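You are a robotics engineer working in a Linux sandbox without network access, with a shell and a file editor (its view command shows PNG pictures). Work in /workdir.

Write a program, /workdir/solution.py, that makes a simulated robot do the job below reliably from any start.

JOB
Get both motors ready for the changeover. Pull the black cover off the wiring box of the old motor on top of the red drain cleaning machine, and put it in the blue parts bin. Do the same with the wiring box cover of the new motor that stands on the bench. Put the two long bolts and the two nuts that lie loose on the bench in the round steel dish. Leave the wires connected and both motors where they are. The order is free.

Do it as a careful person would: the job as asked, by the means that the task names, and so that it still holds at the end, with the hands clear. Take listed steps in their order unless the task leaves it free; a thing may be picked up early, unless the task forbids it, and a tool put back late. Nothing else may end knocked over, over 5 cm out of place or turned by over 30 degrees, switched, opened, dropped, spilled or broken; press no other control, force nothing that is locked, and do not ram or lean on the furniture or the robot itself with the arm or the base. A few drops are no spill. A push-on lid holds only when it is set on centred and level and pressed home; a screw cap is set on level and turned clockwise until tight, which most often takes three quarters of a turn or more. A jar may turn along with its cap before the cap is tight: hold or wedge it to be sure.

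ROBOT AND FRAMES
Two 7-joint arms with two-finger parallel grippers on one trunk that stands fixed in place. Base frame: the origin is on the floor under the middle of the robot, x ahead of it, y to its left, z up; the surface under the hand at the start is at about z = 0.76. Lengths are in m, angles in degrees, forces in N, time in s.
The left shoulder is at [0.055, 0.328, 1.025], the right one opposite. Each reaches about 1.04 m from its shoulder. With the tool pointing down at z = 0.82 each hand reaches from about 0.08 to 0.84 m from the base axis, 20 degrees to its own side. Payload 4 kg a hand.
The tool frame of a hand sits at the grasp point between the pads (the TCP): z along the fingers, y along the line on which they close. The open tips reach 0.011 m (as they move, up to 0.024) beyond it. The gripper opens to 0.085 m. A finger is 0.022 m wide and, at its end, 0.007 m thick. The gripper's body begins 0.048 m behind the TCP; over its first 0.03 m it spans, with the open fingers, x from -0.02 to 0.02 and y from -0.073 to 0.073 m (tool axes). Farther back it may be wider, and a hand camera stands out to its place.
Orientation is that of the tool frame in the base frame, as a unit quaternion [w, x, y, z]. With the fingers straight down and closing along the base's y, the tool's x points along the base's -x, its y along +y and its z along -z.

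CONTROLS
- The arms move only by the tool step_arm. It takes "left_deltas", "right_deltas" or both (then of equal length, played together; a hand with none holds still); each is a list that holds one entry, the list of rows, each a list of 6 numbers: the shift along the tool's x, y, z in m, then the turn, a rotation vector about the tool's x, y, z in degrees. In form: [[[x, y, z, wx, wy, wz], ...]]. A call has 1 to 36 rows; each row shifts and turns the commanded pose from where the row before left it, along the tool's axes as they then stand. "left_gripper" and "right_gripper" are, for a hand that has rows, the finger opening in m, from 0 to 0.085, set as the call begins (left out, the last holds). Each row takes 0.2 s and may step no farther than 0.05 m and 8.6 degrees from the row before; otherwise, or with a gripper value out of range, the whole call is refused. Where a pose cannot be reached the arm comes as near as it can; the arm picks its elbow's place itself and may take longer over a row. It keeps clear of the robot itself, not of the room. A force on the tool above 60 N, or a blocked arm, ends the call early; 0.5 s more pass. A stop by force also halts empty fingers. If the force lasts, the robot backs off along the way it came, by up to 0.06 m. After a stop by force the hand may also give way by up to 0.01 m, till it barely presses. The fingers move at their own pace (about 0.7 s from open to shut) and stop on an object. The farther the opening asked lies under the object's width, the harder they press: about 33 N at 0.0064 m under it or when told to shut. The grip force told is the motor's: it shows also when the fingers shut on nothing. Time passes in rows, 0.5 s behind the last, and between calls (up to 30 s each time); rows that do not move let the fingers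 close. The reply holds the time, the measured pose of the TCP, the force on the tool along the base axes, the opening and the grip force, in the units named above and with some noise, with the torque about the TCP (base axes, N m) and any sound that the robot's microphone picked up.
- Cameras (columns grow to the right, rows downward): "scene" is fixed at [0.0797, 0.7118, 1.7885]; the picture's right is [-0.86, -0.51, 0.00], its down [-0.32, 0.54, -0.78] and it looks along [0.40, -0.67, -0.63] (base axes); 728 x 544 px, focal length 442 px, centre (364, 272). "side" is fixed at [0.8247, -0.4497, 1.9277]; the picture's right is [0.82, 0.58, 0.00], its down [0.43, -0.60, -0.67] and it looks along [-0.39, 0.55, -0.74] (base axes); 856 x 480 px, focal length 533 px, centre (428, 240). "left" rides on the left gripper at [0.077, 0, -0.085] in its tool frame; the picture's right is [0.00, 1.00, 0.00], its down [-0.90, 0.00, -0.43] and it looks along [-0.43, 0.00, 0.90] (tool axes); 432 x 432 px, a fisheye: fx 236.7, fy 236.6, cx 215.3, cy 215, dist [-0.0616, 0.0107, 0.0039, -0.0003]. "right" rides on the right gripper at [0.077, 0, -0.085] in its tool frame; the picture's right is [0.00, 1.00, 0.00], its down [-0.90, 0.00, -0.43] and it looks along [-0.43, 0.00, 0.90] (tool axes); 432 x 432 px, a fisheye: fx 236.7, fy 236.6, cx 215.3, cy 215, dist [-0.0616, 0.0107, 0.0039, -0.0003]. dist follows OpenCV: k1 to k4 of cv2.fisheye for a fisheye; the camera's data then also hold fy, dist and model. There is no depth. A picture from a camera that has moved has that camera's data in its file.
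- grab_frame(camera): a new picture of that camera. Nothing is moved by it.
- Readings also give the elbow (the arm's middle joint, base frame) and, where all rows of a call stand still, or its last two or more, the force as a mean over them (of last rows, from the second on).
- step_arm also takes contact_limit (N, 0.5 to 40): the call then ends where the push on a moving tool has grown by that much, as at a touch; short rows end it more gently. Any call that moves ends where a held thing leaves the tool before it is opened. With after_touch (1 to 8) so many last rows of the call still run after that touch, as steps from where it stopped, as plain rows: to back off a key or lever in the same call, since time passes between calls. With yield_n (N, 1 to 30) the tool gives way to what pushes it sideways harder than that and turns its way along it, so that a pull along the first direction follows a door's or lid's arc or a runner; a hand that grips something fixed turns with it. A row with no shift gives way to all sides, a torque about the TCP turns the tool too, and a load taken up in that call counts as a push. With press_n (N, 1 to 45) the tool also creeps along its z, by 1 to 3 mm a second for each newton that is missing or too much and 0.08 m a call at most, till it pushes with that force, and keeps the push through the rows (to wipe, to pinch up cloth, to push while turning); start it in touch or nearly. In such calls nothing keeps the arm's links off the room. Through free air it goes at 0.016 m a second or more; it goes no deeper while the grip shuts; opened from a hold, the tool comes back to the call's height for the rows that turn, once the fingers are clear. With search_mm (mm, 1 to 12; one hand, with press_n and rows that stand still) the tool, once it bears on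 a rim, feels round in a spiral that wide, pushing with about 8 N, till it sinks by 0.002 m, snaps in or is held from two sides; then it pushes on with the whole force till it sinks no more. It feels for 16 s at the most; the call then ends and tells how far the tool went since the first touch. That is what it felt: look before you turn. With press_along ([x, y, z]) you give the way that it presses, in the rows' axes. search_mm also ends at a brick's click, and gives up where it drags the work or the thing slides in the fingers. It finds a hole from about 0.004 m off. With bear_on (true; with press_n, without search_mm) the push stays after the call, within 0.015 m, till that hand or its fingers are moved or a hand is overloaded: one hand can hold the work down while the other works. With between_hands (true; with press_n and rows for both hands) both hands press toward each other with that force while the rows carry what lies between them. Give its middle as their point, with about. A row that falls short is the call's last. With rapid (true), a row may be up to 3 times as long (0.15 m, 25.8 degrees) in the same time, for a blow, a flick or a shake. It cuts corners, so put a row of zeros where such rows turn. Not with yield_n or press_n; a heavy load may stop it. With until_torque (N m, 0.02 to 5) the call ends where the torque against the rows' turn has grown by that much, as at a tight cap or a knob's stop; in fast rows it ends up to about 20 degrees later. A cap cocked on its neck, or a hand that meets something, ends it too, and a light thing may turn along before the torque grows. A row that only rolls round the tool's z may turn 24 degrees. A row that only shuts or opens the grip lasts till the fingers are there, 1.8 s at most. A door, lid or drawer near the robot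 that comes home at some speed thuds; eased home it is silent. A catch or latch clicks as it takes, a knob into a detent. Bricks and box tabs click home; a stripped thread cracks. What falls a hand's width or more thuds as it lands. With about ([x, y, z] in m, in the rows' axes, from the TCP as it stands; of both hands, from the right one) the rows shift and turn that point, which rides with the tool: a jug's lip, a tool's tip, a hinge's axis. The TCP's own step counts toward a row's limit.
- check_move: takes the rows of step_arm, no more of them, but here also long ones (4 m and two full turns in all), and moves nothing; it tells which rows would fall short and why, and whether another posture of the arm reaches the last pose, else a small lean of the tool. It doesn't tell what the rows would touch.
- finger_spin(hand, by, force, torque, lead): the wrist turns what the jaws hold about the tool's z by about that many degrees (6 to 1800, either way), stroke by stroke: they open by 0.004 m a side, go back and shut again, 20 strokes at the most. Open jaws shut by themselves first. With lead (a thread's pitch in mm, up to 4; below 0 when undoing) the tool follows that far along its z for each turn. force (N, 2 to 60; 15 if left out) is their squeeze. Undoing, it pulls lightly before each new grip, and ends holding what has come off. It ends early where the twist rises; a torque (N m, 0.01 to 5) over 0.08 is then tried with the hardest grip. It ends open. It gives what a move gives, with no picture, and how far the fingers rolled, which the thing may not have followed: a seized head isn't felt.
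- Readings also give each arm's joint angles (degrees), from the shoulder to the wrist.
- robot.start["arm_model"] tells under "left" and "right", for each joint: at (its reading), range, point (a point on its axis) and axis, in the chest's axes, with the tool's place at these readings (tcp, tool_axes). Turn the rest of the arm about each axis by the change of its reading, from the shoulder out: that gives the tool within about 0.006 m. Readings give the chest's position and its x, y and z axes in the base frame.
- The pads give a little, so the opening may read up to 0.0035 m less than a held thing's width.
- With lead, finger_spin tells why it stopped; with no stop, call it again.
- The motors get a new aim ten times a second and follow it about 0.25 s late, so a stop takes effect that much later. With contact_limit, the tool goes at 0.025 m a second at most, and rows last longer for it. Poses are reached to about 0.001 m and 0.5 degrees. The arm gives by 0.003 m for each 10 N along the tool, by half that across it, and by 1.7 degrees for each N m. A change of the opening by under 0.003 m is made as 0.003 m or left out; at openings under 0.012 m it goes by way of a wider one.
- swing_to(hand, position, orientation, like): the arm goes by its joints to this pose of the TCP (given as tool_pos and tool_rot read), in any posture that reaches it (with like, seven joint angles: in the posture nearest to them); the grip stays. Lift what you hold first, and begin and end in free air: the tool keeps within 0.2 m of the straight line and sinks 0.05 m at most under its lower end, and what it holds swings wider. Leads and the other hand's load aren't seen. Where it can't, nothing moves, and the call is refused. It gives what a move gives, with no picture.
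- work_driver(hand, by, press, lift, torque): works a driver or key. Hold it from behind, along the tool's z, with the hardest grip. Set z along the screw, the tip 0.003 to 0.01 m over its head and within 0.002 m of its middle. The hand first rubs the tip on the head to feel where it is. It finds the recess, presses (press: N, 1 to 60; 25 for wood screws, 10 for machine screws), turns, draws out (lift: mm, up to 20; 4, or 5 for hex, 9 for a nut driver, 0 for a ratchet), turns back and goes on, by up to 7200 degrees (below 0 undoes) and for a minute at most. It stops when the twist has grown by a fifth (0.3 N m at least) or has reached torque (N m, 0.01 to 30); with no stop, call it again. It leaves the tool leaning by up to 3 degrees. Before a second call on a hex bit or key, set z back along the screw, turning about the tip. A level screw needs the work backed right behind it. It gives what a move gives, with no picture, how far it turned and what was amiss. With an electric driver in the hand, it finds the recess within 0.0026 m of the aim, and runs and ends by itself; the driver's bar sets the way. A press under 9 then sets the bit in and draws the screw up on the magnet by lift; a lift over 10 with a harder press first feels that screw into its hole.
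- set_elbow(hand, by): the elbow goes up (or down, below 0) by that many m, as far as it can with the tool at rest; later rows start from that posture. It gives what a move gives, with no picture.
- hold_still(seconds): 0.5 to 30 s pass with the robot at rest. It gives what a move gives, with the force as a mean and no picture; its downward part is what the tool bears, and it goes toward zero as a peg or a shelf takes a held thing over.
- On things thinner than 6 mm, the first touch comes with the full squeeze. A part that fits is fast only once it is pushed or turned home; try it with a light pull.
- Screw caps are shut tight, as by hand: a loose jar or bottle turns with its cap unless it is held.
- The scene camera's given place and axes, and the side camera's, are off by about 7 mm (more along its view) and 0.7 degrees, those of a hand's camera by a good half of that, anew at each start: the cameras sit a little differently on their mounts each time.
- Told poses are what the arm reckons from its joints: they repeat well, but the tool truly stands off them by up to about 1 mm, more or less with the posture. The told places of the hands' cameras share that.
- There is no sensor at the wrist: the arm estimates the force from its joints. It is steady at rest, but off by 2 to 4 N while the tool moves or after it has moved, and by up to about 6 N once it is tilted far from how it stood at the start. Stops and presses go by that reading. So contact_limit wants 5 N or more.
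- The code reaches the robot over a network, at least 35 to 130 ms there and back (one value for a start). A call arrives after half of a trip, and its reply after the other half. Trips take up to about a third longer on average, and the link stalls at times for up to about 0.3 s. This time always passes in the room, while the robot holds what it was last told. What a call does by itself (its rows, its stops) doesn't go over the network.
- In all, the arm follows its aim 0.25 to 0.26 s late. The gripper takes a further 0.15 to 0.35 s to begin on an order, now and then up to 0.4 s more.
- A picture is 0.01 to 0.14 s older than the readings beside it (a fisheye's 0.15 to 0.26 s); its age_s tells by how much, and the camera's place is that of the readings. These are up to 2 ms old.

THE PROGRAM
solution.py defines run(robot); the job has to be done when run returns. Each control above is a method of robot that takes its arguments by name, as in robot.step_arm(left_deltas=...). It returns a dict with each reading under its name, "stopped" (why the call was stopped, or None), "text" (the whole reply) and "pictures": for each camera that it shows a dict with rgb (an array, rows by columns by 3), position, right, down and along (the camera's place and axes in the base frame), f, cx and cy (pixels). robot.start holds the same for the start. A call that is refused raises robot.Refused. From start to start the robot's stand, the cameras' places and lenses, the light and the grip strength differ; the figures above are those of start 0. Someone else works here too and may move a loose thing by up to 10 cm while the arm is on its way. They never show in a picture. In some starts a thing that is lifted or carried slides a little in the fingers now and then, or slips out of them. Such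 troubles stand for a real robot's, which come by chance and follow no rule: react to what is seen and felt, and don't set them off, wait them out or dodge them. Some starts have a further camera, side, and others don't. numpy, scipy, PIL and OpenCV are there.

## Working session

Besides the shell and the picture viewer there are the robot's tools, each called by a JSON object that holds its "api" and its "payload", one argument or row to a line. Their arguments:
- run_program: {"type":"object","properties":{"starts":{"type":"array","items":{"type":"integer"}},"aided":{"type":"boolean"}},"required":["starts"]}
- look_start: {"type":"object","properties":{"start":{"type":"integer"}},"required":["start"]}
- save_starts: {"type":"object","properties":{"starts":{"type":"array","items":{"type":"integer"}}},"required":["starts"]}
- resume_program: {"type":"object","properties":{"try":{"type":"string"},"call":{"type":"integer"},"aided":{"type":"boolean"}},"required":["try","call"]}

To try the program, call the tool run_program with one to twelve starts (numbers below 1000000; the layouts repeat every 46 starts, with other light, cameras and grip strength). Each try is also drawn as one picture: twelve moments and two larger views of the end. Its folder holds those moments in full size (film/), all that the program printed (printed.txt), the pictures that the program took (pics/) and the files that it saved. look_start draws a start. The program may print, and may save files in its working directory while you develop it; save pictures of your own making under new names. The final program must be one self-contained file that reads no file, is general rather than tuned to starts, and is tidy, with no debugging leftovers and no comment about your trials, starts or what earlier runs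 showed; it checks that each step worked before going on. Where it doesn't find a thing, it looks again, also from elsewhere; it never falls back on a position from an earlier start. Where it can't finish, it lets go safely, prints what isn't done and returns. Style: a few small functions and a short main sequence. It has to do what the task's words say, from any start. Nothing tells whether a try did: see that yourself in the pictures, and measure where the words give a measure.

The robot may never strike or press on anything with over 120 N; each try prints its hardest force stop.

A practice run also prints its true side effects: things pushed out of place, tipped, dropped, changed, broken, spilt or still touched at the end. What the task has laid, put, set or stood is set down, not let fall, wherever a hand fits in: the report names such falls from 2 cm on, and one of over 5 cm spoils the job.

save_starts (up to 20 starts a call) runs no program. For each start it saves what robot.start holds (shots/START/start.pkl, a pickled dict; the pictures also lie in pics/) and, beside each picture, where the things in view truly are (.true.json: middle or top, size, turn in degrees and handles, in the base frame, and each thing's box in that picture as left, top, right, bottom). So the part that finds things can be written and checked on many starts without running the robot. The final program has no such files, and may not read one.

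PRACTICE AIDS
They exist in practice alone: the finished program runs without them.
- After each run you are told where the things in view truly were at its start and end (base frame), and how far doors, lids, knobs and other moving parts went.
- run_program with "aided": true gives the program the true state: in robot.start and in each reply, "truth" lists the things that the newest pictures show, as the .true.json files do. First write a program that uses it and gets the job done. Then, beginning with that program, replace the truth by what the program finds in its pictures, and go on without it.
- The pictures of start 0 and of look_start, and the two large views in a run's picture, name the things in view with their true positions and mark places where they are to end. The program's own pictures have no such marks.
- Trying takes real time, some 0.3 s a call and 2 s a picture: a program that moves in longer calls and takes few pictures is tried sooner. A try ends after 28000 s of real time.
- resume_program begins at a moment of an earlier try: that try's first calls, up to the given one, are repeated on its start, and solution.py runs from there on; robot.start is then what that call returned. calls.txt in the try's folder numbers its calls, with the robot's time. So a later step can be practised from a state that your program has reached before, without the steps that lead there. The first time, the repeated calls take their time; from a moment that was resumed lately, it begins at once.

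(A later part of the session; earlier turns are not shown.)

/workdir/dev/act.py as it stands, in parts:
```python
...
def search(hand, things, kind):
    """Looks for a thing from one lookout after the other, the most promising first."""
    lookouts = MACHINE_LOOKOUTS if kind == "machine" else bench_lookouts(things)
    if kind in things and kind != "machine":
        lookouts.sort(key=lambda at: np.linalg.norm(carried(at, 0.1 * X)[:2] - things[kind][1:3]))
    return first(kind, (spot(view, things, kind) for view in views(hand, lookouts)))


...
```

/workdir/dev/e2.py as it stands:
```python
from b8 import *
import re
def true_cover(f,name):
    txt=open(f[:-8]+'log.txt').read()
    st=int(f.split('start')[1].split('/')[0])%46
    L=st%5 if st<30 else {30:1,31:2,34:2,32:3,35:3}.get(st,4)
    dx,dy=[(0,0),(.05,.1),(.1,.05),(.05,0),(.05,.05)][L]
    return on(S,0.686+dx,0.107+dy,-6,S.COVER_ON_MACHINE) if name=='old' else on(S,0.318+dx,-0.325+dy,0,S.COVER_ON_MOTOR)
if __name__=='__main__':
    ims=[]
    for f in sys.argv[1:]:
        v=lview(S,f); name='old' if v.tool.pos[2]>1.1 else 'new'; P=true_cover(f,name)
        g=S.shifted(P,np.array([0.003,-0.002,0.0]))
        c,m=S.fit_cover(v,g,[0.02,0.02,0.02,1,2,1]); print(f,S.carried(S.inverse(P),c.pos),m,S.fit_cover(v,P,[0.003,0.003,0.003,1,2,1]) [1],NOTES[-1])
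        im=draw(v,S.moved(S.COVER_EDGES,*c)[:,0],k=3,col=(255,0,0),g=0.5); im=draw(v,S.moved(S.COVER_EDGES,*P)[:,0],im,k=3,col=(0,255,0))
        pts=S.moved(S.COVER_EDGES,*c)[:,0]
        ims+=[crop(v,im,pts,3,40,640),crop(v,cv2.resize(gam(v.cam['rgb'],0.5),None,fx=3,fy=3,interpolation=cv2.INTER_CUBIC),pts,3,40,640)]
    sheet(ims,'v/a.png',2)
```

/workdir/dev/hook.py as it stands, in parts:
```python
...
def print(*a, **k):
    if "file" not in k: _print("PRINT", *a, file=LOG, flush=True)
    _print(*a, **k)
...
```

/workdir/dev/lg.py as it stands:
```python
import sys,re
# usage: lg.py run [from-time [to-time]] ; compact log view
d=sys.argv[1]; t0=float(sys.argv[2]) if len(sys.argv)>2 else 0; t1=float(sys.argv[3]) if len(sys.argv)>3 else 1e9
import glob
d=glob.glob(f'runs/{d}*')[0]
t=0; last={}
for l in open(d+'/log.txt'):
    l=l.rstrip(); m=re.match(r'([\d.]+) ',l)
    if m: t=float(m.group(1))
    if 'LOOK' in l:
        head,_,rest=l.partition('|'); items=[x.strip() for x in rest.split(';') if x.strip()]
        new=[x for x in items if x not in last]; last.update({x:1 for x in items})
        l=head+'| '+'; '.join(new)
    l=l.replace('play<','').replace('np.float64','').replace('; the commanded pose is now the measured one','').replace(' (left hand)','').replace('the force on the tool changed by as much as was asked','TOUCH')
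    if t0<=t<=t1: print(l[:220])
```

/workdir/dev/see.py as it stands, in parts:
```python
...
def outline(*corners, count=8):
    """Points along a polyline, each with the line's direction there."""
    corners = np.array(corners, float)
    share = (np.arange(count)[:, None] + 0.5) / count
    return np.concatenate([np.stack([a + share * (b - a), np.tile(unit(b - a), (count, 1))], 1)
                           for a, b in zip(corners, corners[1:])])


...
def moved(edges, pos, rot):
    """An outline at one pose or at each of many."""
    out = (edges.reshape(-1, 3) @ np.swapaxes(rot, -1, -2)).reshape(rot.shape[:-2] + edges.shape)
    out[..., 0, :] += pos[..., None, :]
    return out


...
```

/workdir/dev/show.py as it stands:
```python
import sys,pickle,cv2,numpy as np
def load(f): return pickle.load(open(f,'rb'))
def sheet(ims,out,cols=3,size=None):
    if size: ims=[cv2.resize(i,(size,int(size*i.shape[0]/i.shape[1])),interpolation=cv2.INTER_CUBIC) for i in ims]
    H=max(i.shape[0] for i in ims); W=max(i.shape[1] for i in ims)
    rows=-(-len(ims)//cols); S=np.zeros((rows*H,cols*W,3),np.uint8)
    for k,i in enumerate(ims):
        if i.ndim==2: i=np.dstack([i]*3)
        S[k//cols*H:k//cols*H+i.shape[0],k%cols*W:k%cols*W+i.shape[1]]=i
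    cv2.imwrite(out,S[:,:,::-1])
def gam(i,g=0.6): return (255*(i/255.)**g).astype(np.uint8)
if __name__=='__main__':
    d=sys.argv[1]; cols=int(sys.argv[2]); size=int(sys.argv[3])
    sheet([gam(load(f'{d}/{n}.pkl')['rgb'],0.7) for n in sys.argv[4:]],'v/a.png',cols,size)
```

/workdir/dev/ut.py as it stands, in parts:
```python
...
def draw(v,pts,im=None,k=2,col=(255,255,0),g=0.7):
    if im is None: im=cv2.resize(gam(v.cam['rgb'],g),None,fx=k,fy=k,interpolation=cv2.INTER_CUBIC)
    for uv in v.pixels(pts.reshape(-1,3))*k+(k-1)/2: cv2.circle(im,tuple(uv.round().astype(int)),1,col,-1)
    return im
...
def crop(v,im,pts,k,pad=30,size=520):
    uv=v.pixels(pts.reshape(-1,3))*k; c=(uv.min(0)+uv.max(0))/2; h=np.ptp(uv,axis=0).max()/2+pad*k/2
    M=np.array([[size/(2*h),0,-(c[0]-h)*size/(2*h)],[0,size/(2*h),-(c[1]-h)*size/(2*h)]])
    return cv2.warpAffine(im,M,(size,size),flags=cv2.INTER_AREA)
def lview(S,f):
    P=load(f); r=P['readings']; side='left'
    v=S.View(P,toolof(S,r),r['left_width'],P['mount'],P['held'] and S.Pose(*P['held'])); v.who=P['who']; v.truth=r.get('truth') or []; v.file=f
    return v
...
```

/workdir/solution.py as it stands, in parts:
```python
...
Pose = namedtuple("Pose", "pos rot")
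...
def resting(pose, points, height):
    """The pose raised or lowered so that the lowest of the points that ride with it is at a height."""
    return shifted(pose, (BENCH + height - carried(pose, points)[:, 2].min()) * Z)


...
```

```bash
cd /workdir; python3 dev/lg.py 025_start27 250 400 | grep -v -E "go_home|let_go" | sed 's/<tried//g; s/<stow_cover//; s/<deliver//' | cut -c1-190
```

```text
255.0 go<travel<views<first<search<pull_cover [ 0.5004 -0.141   1.0495] w 0.0852 0.0 F [-1.7, 0.7, -0.3] q [ 54  37  34  62 -43  76  70]
    LOOK p029 views<first<search<pull_cover | 
    motor [ 0.4169 -0.2863  2.3939] 0.85 1.0 0.9343582873936886
260.1 go<pull_cover [ 0.3727 -0.1854  1.0123] w 0.0852 0.1 F [0.6, 1.8, -0.2] q [ 76  36  -3 127 -45 -70  96]
261.5 go<take_cover<pull_cover [ 0.3746 -0.2449  0.8714] w 0.0852 0.1 F [-1.2, -0.2, -2.6] q [ 79  60  -2 113 -45 -77  89]
    LOOK p030 take_cover<pull_cover | 
    cover [ 0.0101  0.0011 -0.0015  0.3849  1.1335  0.0103] 0.5535097136767944
263.7 go<take_cover<pull_cover [ 0.3746 -0.2347  0.8712] w 0.0852 0.0 F [-0.6, 0.3, -1.7] q [ 78  60  -2 116 -42 -79  86]
    LOOK p031 take_cover<pull_cover | 
    cover [ 0.0015  0.0004  0.0017 -0.2218  0.1545 -0.2218] 0.5159975152911157
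266.2 go<take_cover<pull_cover [ 0.3905 -0.2944  0.8671] w 0.0852 0.0 F [0.5, -0.1, -1.4] q [ 78  62  -1 104 -43 -71  92]
268.0 feel<take_cover<pull_cover [ 0.4133 -0.3097  0.8616] w 0.0852 0.1 F [-0.2, 1.1, -2.1] q [ 76  63   0 100 -42 -67  94]
269.8 grip<take_cover<pull_cover [ 0.4135 -0.3097  0.8622] w 0.0801 36.9 F [-1.0, 3.4, 3.0] q [ 76  63  -1 100 -42 -68  94]
271.2 feel<take_cover<pull_cover [ 0.3934 -0.31    0.8664] w 0.0801 36.7 F [0.1, 0.2, -2.6] q [ 78  62  -1 101 -44 -69  95]
274.3 go<pull_cover [ 0.5527 -0.1601  1.0272] w 0.0801 37.0 F [-0.4, 0.1, -2.4] q [ 52  37   2 116 -15 -54  88]
277.0 go<travel<put_cover [0.514  0.0684 1.0227] w 0.0704 0.0 F [-0.8, 0.9, 0.3] q [-38  27 -71 121  68   5  21] stopped in row 6: the held thing left the tool
PRINT new: stopped in row 6: the held thing left the tool
292.4 go<travel<views<first<pick_cover [0.4993 0.1402 1.0501] w 0.0852 0.1 F [-1.2, -0.2, 0.0] q [ 36  22  42  88 -40  80 103]
    LOOK p032 views<first<pick_cover | new cover [0.671, 0.067, 0.78] -28.0/14
296.0 go<travel<views<first<pick_cover [ 0.4992 -0.1409  1.0492] w 0.0852 0.1 F [0.0, 0.2, -0.7] q [ 56  38  38  63 -46  77  71]
    LOOK p033 views<first<pick_cover | 
300.4 go<travel<views<first<pick_cover [0.498  0.3298 1.0501] w 0.0852 0.1 F [-1.0, -0.3, -1.0] q [ 13  25  45  86 -38  91 125]
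    LOOK p034 views<first<pick_cover | 
    cover [  0.6825   0.0556 -32.5426] 0.985 1.0 0.8504752310025189
    cover [ -0.0067   0.0044  -0.0027   1.7148 -15.6732   5.8604] 0.421249121112779
310.0 go<travel<pick_cover [0.6786 0.0619 0.8367] w 0.0852 0.0 F [0.2, -0.7, -1.4] q [  51   72   80   64  -75   82 -142]
310.8 go<take_cover<pick_cover [0.6785 0.0621 0.837 ] w 0.0852 0.0 F [-0.3, -0.2, -1.6] q [  51   72   81   64  -75   81 -142]
    LOOK p035 take_cover<pick_cover | 
    cover [-0.0063 -0.0005  0.0108  3.1846  4.3914 -0.8743] 0.5958722476458893
313.1 go<take_cover<pick_cover [0.6728 0.06   0.845 ] w 0.0852 0.1 F [0.3, -1.0, -2.1] q [  51   73   82   57  -70   86 -147]
    LOOK p036 take_cover<pick_cover | 
    cover [-0.0002 -0.0002  0.0004  0.6691  0.1093  0.0724] 0.6233874626431853
315.6 go<take_cover<pick_cover [0.6361 0.0805 0.8145] w 0.0852 0.2 F [0.0, -1.3, -0.6] q [  56   74   82   71  -72   81 -140]
317.3 feel<take_cover<pick_cover [0.6388 0.0829 0.7873] w 0.0852 0.0 F [-0.3, 0.6, -0.6] q [  56   76   80   72  -73   79 -140]
319.6 grip<take_cover<pick_cover [0.638  0.0825 0.7873] w 0.0784 41.0 F [0.2, 0.4, -0.8] q [  56   75   80   72  -73   78 -139]
320.9 feel<take_cover<pick_cover [0.6339 0.0821 0.8072] w 0.0784 40.9 F [-0.7, 1.1, -1.8] q [  57   74   82   72  -72   80 -140]
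323.4 go<rise<travel<put_cover [0.6346 0.0819 1.0188] w 0.0784 40.6 F [0.6, -1.8, -2.1] q [  51   59   88   51  -62  100 -149]
324.5 go<travel<put_cover [0.5742 0.1093 1.0201] w 0.0683 0.0 F [1.7, -0.9, -1.1] q [  60   56   90   64  -52   99 -122] stopped in row 4: the held thing left the tool
PRINT new: stopped in row 4: the held thing left the tool
335.6 go<travel<views<first<pick_cover [0.4995 0.1398 1.0508] w 0.0852 0.1 F [-1.2, -0.6, -0.2] q [ 36  22  42  88 -41  80 103]
    LOOK p037 views<first<pick_cover | new cover [0.628, 0.105, 0.763] -77.0/0
    cover [  0.6297   0.1038 102.6165] 0.9625 0.75 0.8801523513312959
    cover [ 0.0012  0.0002 -0.0127 -2.4287  1.1537  1.0574] 0.6512423287314462
339.8 go<travel<pick_cover [0.6236 0.1234 0.8255] w 0.0852 0.1 F [0.4, 0.0, 0.1] q [ 39  52  41  78 -44  60  88]
340.5 go<take_cover<pick_cover [0.6225 0.122  0.8256] w 0.0852 0.1 F [-0.1, 0.5, -1.1] q [ 39  52  41  78 -44  60  88]
    LOOK p038 take_cover<pick_cover | 
    cover [-0.0001  0.001   0.0029  2.2659  0.3167  0.059 ] 0.7004629590583233
342.8 go<take_cover<pick_cover [0.6236 0.1229 0.8277] w 0.0852 0.1 F [-0.2, -1.5, 0.2] q [ 37  53  40  76 -44  63  88]
    LOOK p039 take_cover<pick_cover | 
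    cover [ 0.      0.0001 -0.0001 -0.4976 -0.0626  0.0785] 0.6965498565602829
345.1 go<take_cover<pick_cover [0.6271 0.1094 0.8062] w 0.0852 0.0 F [-0.1, -0.9, -0.5] q [ 38  56  41  75 -45  62  87]
346.9 feel<take_cover<pick_cover [0.6291 0.1038 0.7786] w 0.0852 0.1 F [-0.9, -2.0, -0.3] q [ 38  58  39  75 -46  58  88]
349.1 grip<take_cover<pick_cover [0.6289 0.1038 0.7792] w 0.0784 41.2 F [-1.4, -1.9, 1.6] q [ 38  58  39  75 -46  59  88]
350.7 feel<take_cover<pick_cover [0.6279 0.1041 0.7989] w 0.0784 41.4 F [-0.5, -1.1, -3.1] q [ 38  56  39  75 -45  60  86]
352.0 go<rise<travel<put_cover [0.6283 0.1045 0.9381] w 0.0707 0.1 F [-0.8, -2.6, -2.7] q [ 39  47  45  65 -40  77  80] stopped in row 4: the held thing left the tool
PRINT new: stopped in row 4: the held thing left the tool
362.2 go<travel<views<first<pick_cover [0.4987 0.1399 1.0497] w 0.0852 0.2 F [-0.4, 0.4, -0.1] q [ 36  22  41  88 -40  79 103]
    LOOK p040 views<first<pick_cover | new cover [0.623, 0.119, 0.763] -90.0/0
    cover [  0.627    0.1179 -88.2427] 0.9675 0.75 0.9172243154046966
    cover [-0.001  -0.0036 -0.012   2.6424  0.2127 -1.017 ] 0.6665896913076362
366.4 go<travel<pick_cover [0.6214 0.135  0.8261] w 0.0852 0.0 F [0.0, -1.4, -1.4] q [ 37  52  40  77 -41  61 100]
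367.2 go<take_cover<pick_cover [0.6207 0.1361 0.8253] w 0.0852 0.0 F [0.2, -1.2, -0.9] q [ 37  52  40  78 -41  61 100]
    LOOK p041 take_cover<pick_cover | 
    cover [ 0.0001 -0.0006  0.002  -2.1141 -1.5317 -0.1779] 0.6703641117476624
369.5 go<take_cover<pick_cover [0.6217 0.1361 0.8267] w 0.0852 0.1 F [0.0, -1.3, -1.1] q [ 35  52  38  76 -42  63 101]
    LOOK p042 take_cover<pick_cover | 
    cover [ 0.0001  0.0002  0.0003 -0.009  -0.1283  0.1   ] 0.6886097123020196
372.0 go<take_cover<pick_cover [0.6225 0.1228 0.8058] w 0.0852 0.1 F [0.2, -0.9, -0.8] q [ 35  54  37  75 -43  62 100]
373.8 feel<take_cover<pick_cover [0.6237 0.119  0.7783] w 0.0852 0.0 F [0.3, -0.8, -1.1] q [ 35  57  37  75 -45  60 101]
375.7 grip<take_cover<pick_cover [0.6237 0.1187 0.7789] w 0.0789 40.5 F [0.2, -0.9, -1.0] q [ 35  57  37  75 -45  60 101]
377.3 feel<take_cover<pick_cover [0.6237 0.1201 0.7988] w 0.0789 40.3 F [-0.5, -0.8, -3.4] q [ 35  55  37  75 -43  62 100]
379.0 go<rise<travel<put_cover [0.6235 0.1192 1.0194] w 0.0789 40.3 F [0.4, -2.2, -2.4] q [ 34  44  42  54 -35  90  88]
381.4 go<travel<put_cover [0.4683 0.3392 0.9803] w 0.0789 40.3 F [-0.2, -0.4, -0.8] q [ 16  24  44  99 -35  77 130]
    LOOK p043 put_cover | new cover [0.469, 0.336, 0.965] -91.0/12
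    cover [ 0.0009  0.001   0.0003  0.6518  0.7256 -0.3846] 0.48343965000068556
    bin [ 0.4718  0.2495 -0.5529] 1.0 0.8 0.850977620555525
    place 0.024461555017105563 0.004689696081678352 -6.999999999978945
385.1 go<put_cover [0.4741 0.2419 0.9333] w 0.0789 41.0 F [0.6, -1.2, -2.3] q [ 50  28  48 101 -16  61  94]
391.6 feel<put_cover [0.47   0.2415 0.7984] w 0.068 0.2 F [1.9, -1.1, -1.2] q [ 43  41  39 110 -28  41 101] stopped in row 28: the held thing left the tool
PRINT new: the cover did not get to the bin's floor
```

```bash
cd /workdir; for r in runs/01[3-9]* runs/02[235]*; do [ -f $r/log.txt ] && grep -A1 "LOOK p... put_cover" $r/log.txt | grep "^    cover" | awk -v r=${r:5} '{print r, $0}' | sed 's/cover//' ; done | python3 -c "
import sys,re
import numpy as np
rows={}
for l in sys.stdin:
    r=l.split()[0]; v=np.array(re.search(r'\[(.*)\]',l).group(1).split(),float); rows.setdefault(r,[]).append('(%3.0f %3.0f %5.1f)'%(v[0]*1000,v[2]*1000,v[4]))
for r,v in rows.items(): print(r.ljust(14),*v)
"
```

```text
013_start1     ( -1  -1   3.7) (  1  -2   0.4)
013_start12    (  6   5   3.0)
013_start8     ( -2   2   4.4) ( 16   4  -1.6)
015_start1     (  5  -3   2.6) (  0  -1  -0.9)
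016_start12    ( -4  -2  -2.4) (  2  -8  -1.1)
016_start8     (  6   0   0.8) ( -0  -0  -0.7)
018_start100   (  7   4  -1.2) ( -0   1  -1.9)
018_start13    (  8  -4   3.4) (  1  -1   2.3)
018_start14    (  1  -2   3.9) ( -0  -1  -3.5)
018_start15    ( -2  -3   2.2)
018_start16    (  1  -0   4.5) (  2  -3  -0.8)
018_start17    ( -4  -4   2.4) (  1   0   2.3)
018_start18    ( -0  -3   6.9) (  1  -1   2.9)
018_start19    (  0  -4   3.0)
018_start20    (  0  -5  -0.9)
018_start21    (  9   0  -3.3) (  5  -3  -0.1)
023_start15    ( -0  -2   3.9) ( -2   4  -4.3)
023_start16    ( -2  -1   0.5) (  2  -1   6.9)
023_start19    ( -2  -1   2.0) ( -0  -1  -2.0)
023_start20    ( -5  -2   1.1) ( -2   6 -10.2)
023_start22    ( -6  -1   5.6) (  2  -8  -6.0)
023_start23    ( -1  -0   2.6)
025_start23    (  1  -2   3.7) ( -1  -2   1.7)
025_start24    ( -5  -2   3.8) ( -1  -3   1.4)
025_start25    (  0  -3   2.5) (  0  -3   3.0)
025_start26    ( -1  -2   4.5) ( -4  -1  -4.4)
025_start27    (  0  -2   3.2) (  1   0   0.7)
025_start28    ( -4  -4   1.7) ( -3  -3   1.5)
```

```bash
cd /workdir; python3 dev/show.py runs/025_start27 3 520 p027 p028 p029 p031 p043 p044; grep -E "LOOK p02[5-9]|LOOK p04[34]" runs/025_start27/log.txt | cut -c1-80; grep -rn "0\.07[0-9]" dev/act_old.py | head
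```

```text
    LOOK p025 take_cover<pull_cover<tried<stow_cover | bolt [0.46, -0.083, 0.78]
    LOOK p026 take_cover<pull_cover<tried<stow_cover | bolt [0.46, -0.083, 0.78]
    LOOK p027 put_cover<tried<deliver<stow_cover | bolt [0.46, -0.083, 0.78] 44.
    LOOK p028 put_cover<tried<deliver<stow_cover | bolt [0.46, -0.083, 0.78] 44.
    LOOK p029 views<first<search<pull_cover<tried<stow_cover | bolt [0.46, -0.08
    LOOK p043 put_cover<tried<deliver<stow_cover | bolt [0.46, -0.083, 0.78] 44.
    LOOK p044 views<first<pick_cover<tried<stow_cover | bolt [0.46, -0.083, 0.78
```

View /workdir/v/a.png

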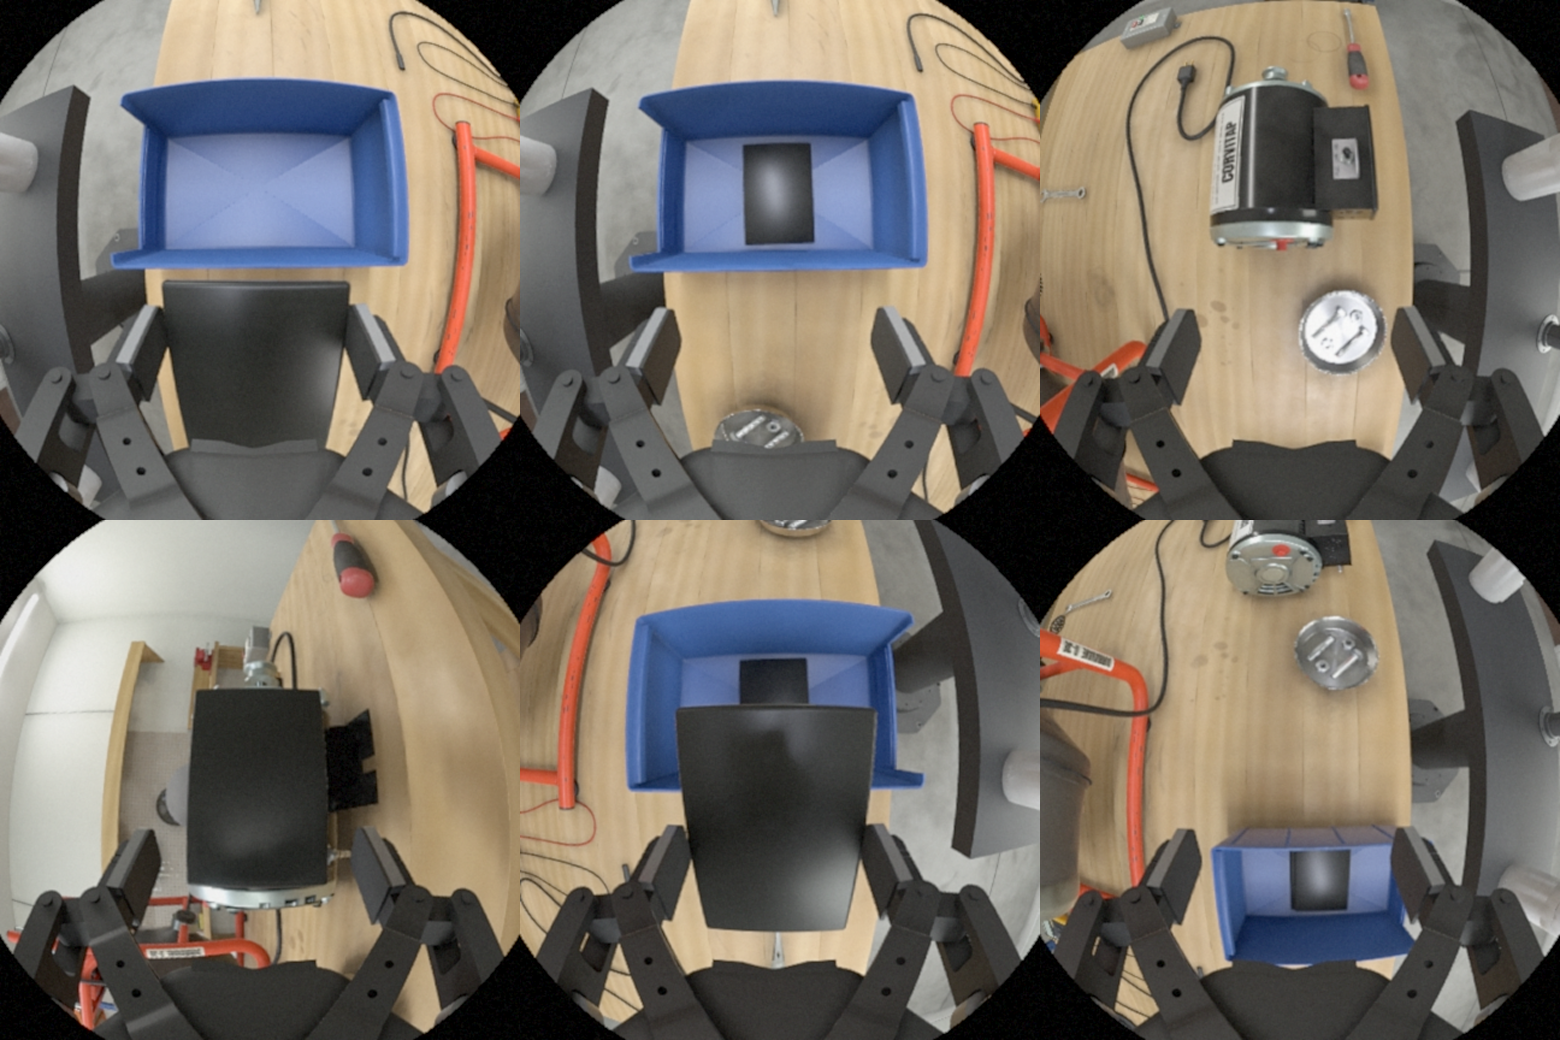

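```bash
cd /workdir; python3 - <<'E'
import json,glob,pickle
seen={}
for f in glob.glob('runs/025_start25/p*.pkl')+glob.glob('runs/023_start15/p*.pkl'):
    for t in pickle.load(open(f,'rb'))['readings'].get('truth') or []:
        if any(w in t['name'] for w in ('barb','clip','locknut','switch','box','screw','wire')) and t['name'] not in seen:
            seen[t['name']]=1; print({k:v for k,v in t.items() if k not in('box','boxes')})
E
grep -E "LOOK.*(take_cover)" runs/013_start12/log.txt runs/018_start19/log.txt | cut -c1-100
```

```text
{'name': 'new motor box cover', 'centre': [0.318, -0.325, 0.862], 'size': [0.119, 0.08, 0.007], 'yaw': -90.0, 'tilt': 78, 'foot_top_z': [0.822, 0.902]}
{'name': 'new motor direction switch', 'centre': [0.354, -0.32, 0.909], 'handles': [[0.355, -0.32, 0.914]], 'moves': 'turns', 'axis': [0.98, 0.0, -0.21], 'pivot': [0.351, -0.32, 0.896], 'now': -0.0, 'shut_open': [-24.0, 24.0]}
{'name': 'old motor hose barb', 'centre': [0.7, 0.161, 1.211], 'moves': 'turns', 'axis': [-0.18, 0.24, -0.95], 'pivot': [0.701, 0.159, 1.219], 'now': -0.0, 'shut_open': [0.0, 3.0]}
{'name': 'old motor box cover', 'centre': [0.686, 0.107, 1.261], 'size': [0.119, 0.08, 0.007], 'yaw': -96.0, 'tilt': 78, 'foot_top_z': [1.209, 1.313]}
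{'name': 'new motor hose barb', 'centre': [0.326, -0.283, 0.801], 'moves': 'turns', 'axis': [-0.21, 0.0, -0.98], 'pivot': [0.328, -0.283, 0.809], 'now': -0.0, 'shut_open': [0.0, 3.0]}
{'name': 'old motor direction switch', 'centre': [0.721, 0.097, 1.309], 'handles': [[0.722, 0.096, 1.313]], 'moves': 'turns', 'axis': [0.98, -0.06, -0.2], 'pivot': [0.719, 0.101, 1.296], 'now': 0.0, 'shut_open': [-24.0, 24.0]}
{'name': 'guard clip bar', 'centre': [0.789, 0.017, 1.13], 'moves': 'turns', 'axis': [-0.99, 0.11, 0.0], 'pivot': [0.789, 0.017, 1.13], 'now': -0.0, 'shut_open': [0.0, 0.0]}
runs/013_start12/log.txt:    LOOK p030 take_cover<pull_cover<tried<stow_cover | bolt [0.458, -0.085,
runs/013_start12/log.txt:    LOOK p031 take_cover<pull_cover<tried<stow_cover | bolt [0.458, -0.085,
runs/013_start12/log.txt:    LOOK p035 take_cover<pull_cover<tried<stow_cover | bolt [0.458, -0.085,
runs/013_start12/log.txt:    LOOK p036 take_cover<pull_cover<tried<stow_cover | bolt [0.458, -0.085,
runs/013_start12/log.txt:    LOOK p044 take_cover<pull_cover<tried<stow_cover | bolt [0.458, -0.085,
runs/013_start12/log.txt:    LOOK p045 take_cover<pull_cover<tried<stow_cover | bolt [0.458, -0.085,
runs/013_start12/log.txt:    LOOK p048 take_cover<pull_cover<tried<stow_cover | bolt [0.458, -0.085,
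runs/013_start12/log.txt:    LOOK p049 take_cover<pull_cover<tried<stow_cover | bolt [0.458, -0.085,
runs/013_start12/log.txt:    LOOK p055 take_cover<pull_cover<tried<stow_cover | bolt [0.458, -0.085,
runs/013_start12/log.txt:    LOOK p056 take_cover<pull_cover<tried<stow_cover | bolt [0.458, -0.085,
runs/018_start19/log.txt:    LOOK p024 take_cover<pull_cover<tried<stow_cover | bolt [0.409, -0.086,
runs/018_start19/log.txt:    LOOK p025 take_cover<pull_cover<tried<stow_cover | bolt [0.409, -0.086,
runs/018_start19/log.txt:    LOOK p027 take_cover<pull_cover<tried<stow_cover | bolt [0.409, -0.086,
runs/018_start19/log.txt:    LOOK p028 take_cover<pull_cover<tried<stow_cover | bolt [0.409, -0.086,
runs/018_start19/log.txt:    LOOK p030 take_cover<pull_cover<tried<stow_cover | bolt [0.409, -0.086,
runs/018_start19/log.txt:    LOOK p031 take_cover<pull_cover<tried<stow_cover | bolt [0.409, -0.086,
runs/018_start19/log.txt:    LOOK p033 take_cover<pull_cover<tried<stow_cover | bolt [0.409, -0.086,
runs/018_start19/log.txt:    LOOK p034 take_cover<pull_cover<tried<stow_cover | bolt [0.409, -0.086,
runs/018_start19/log.txt:    LOOK p036 take_cover<pull_cover<tried<stow_cover | bolt [0.409, -0.086,
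runs/018_start19/log.txt:    LOOK p037 take_cover<pull_cover<tried<stow_cover | bolt [0.409, -0.086,
runs/018_start19/log.txt:    LOOK p039 take_cover<pull_cover<tried<stow_cover | bolt [0.409, -0.086,
runs/018_start19/log.txt:    LOOK p040 take_cover<pull_cover<tried<stow_cover | bolt [0.409, -0.086,
```

```bash
cd /workdir; cat > dev/e6.py <<'E'
from e2 import *
ims=[]
for f in sys.argv[1:]:
    v=lview(S,f); name='old' if v.tool.pos[2]>1.1 else 'new'; P=true_cover(f,name)
    pts=S.moved(S.outline(*S.COVER_HALF*S.CORNERS,count=16),P.pos-0.0035*P.rot[:,2],P.rot)[:,0]
    im=draw(v,pts,k=3,col=(0,255,0),g=0.5)
    ims.append(crop(v,im,pts,3,50,600))
sheet(ims,'v/a.png',2)
E
python3 dev/e6.py runs/013_start12/p045.pkl runs/018_start19/p031.pkl runs/025_start25/p025.pkl runs/025_start25/p024.pkl
```

```text
(no output)
```

View /workdir/v/a.png

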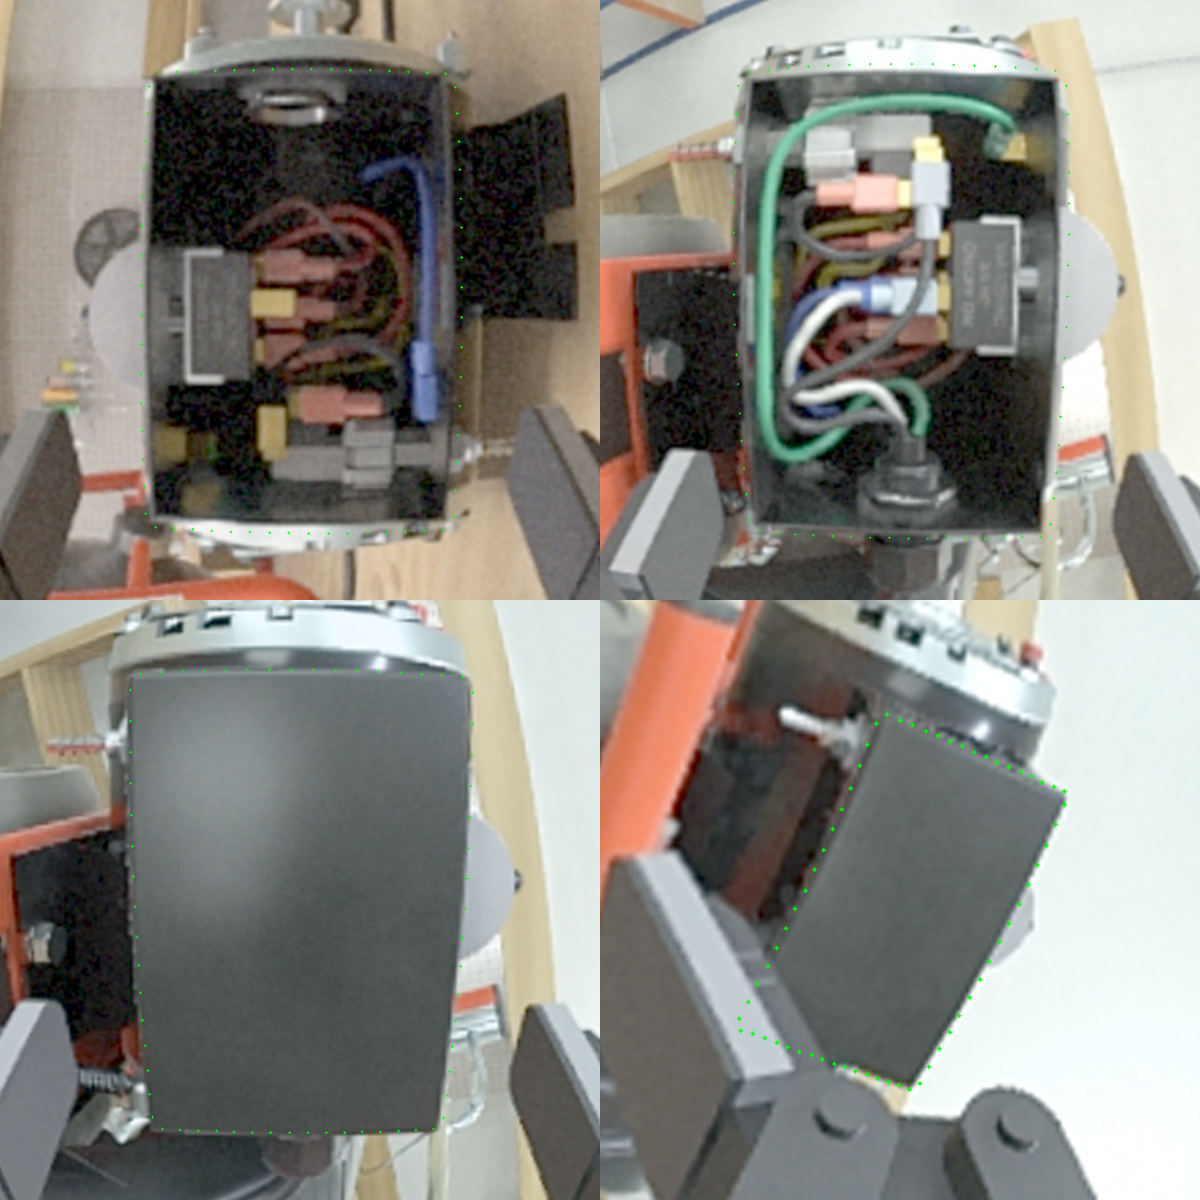

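```bash
cd /workdir; cat > dev/e7.py <<'E'
from b8 import *
import solution as A
A.note=lambda *a:None
for f in sys.argv[1:]:
    v=lview(S,f); R=v.tool.rot
    T=[t for t in v.truth if 'box cover' in t['name'] and 'centre' in t and t['centre'][2]<0.85][0]
    print(f,'lean',np.degrees(np.arcsin(R[2,0])).round(1),'roll',np.degrees(np.arcsin(R[2,1])).round(1),'clamp z',A.resting(A.Pose(v.tool.pos,R),A.COVER_TIPS,0.0005).pos[2].round(4),T['centre'],T['tilt'])
E
python3 dev/e7.py runs/025_start27/p0{36,39,42}.pkl runs/018_start17/p034.pkl; grep "grip<take_cover<pick" runs/022*/log.txt | cut -c1-160; rm -f log.txt
```

```text
runs/025_start27/p036.pkl lean -5.4 roll 4.4 clamp z 0.7773 [0.671, 0.067, 0.78] 14
runs/025_start27/p039.pkl lean 7.8 roll -0.3 clamp z 0.7741 [0.628, 0.105, 0.763] 0
runs/025_start27/p042.pkl lean 7.3 roll -0.9 clamp z 0.7746 [0.623, 0.119, 0.763] 0
runs/018_start17/p034.pkl lean 7.4 roll -0.1 clamp z 0.7739 [0.486, 0.096, 0.763] 0
runs/022_start19/log.txt:301.0 play<grip<take_cover<pick_cover<tried [ 0.4238 -0.0481  0.7855] w 0.08 31.3 F [1.0, 1.6, 1.2] q [ 47  51  23  86 -46  62 110] 
runs/022_start19/log.txt:413.5 play<grip<take_cover<pick_cover<tried [0.5994 0.1183 0.7762] w 0.08 31.6 F [1.3, 1.9, 6.3] q [ 38  57  40  79 -48  61 112] 
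runs/022_start19/log.txt:538.4 play<grip<take_cover<pick_cover<tried [0.4963 0.0704 0.7756] w 0.08 31.3 F [1.6, 1.2, 3.8] q [ 64  52  50 100 -50  46  -2] 
```

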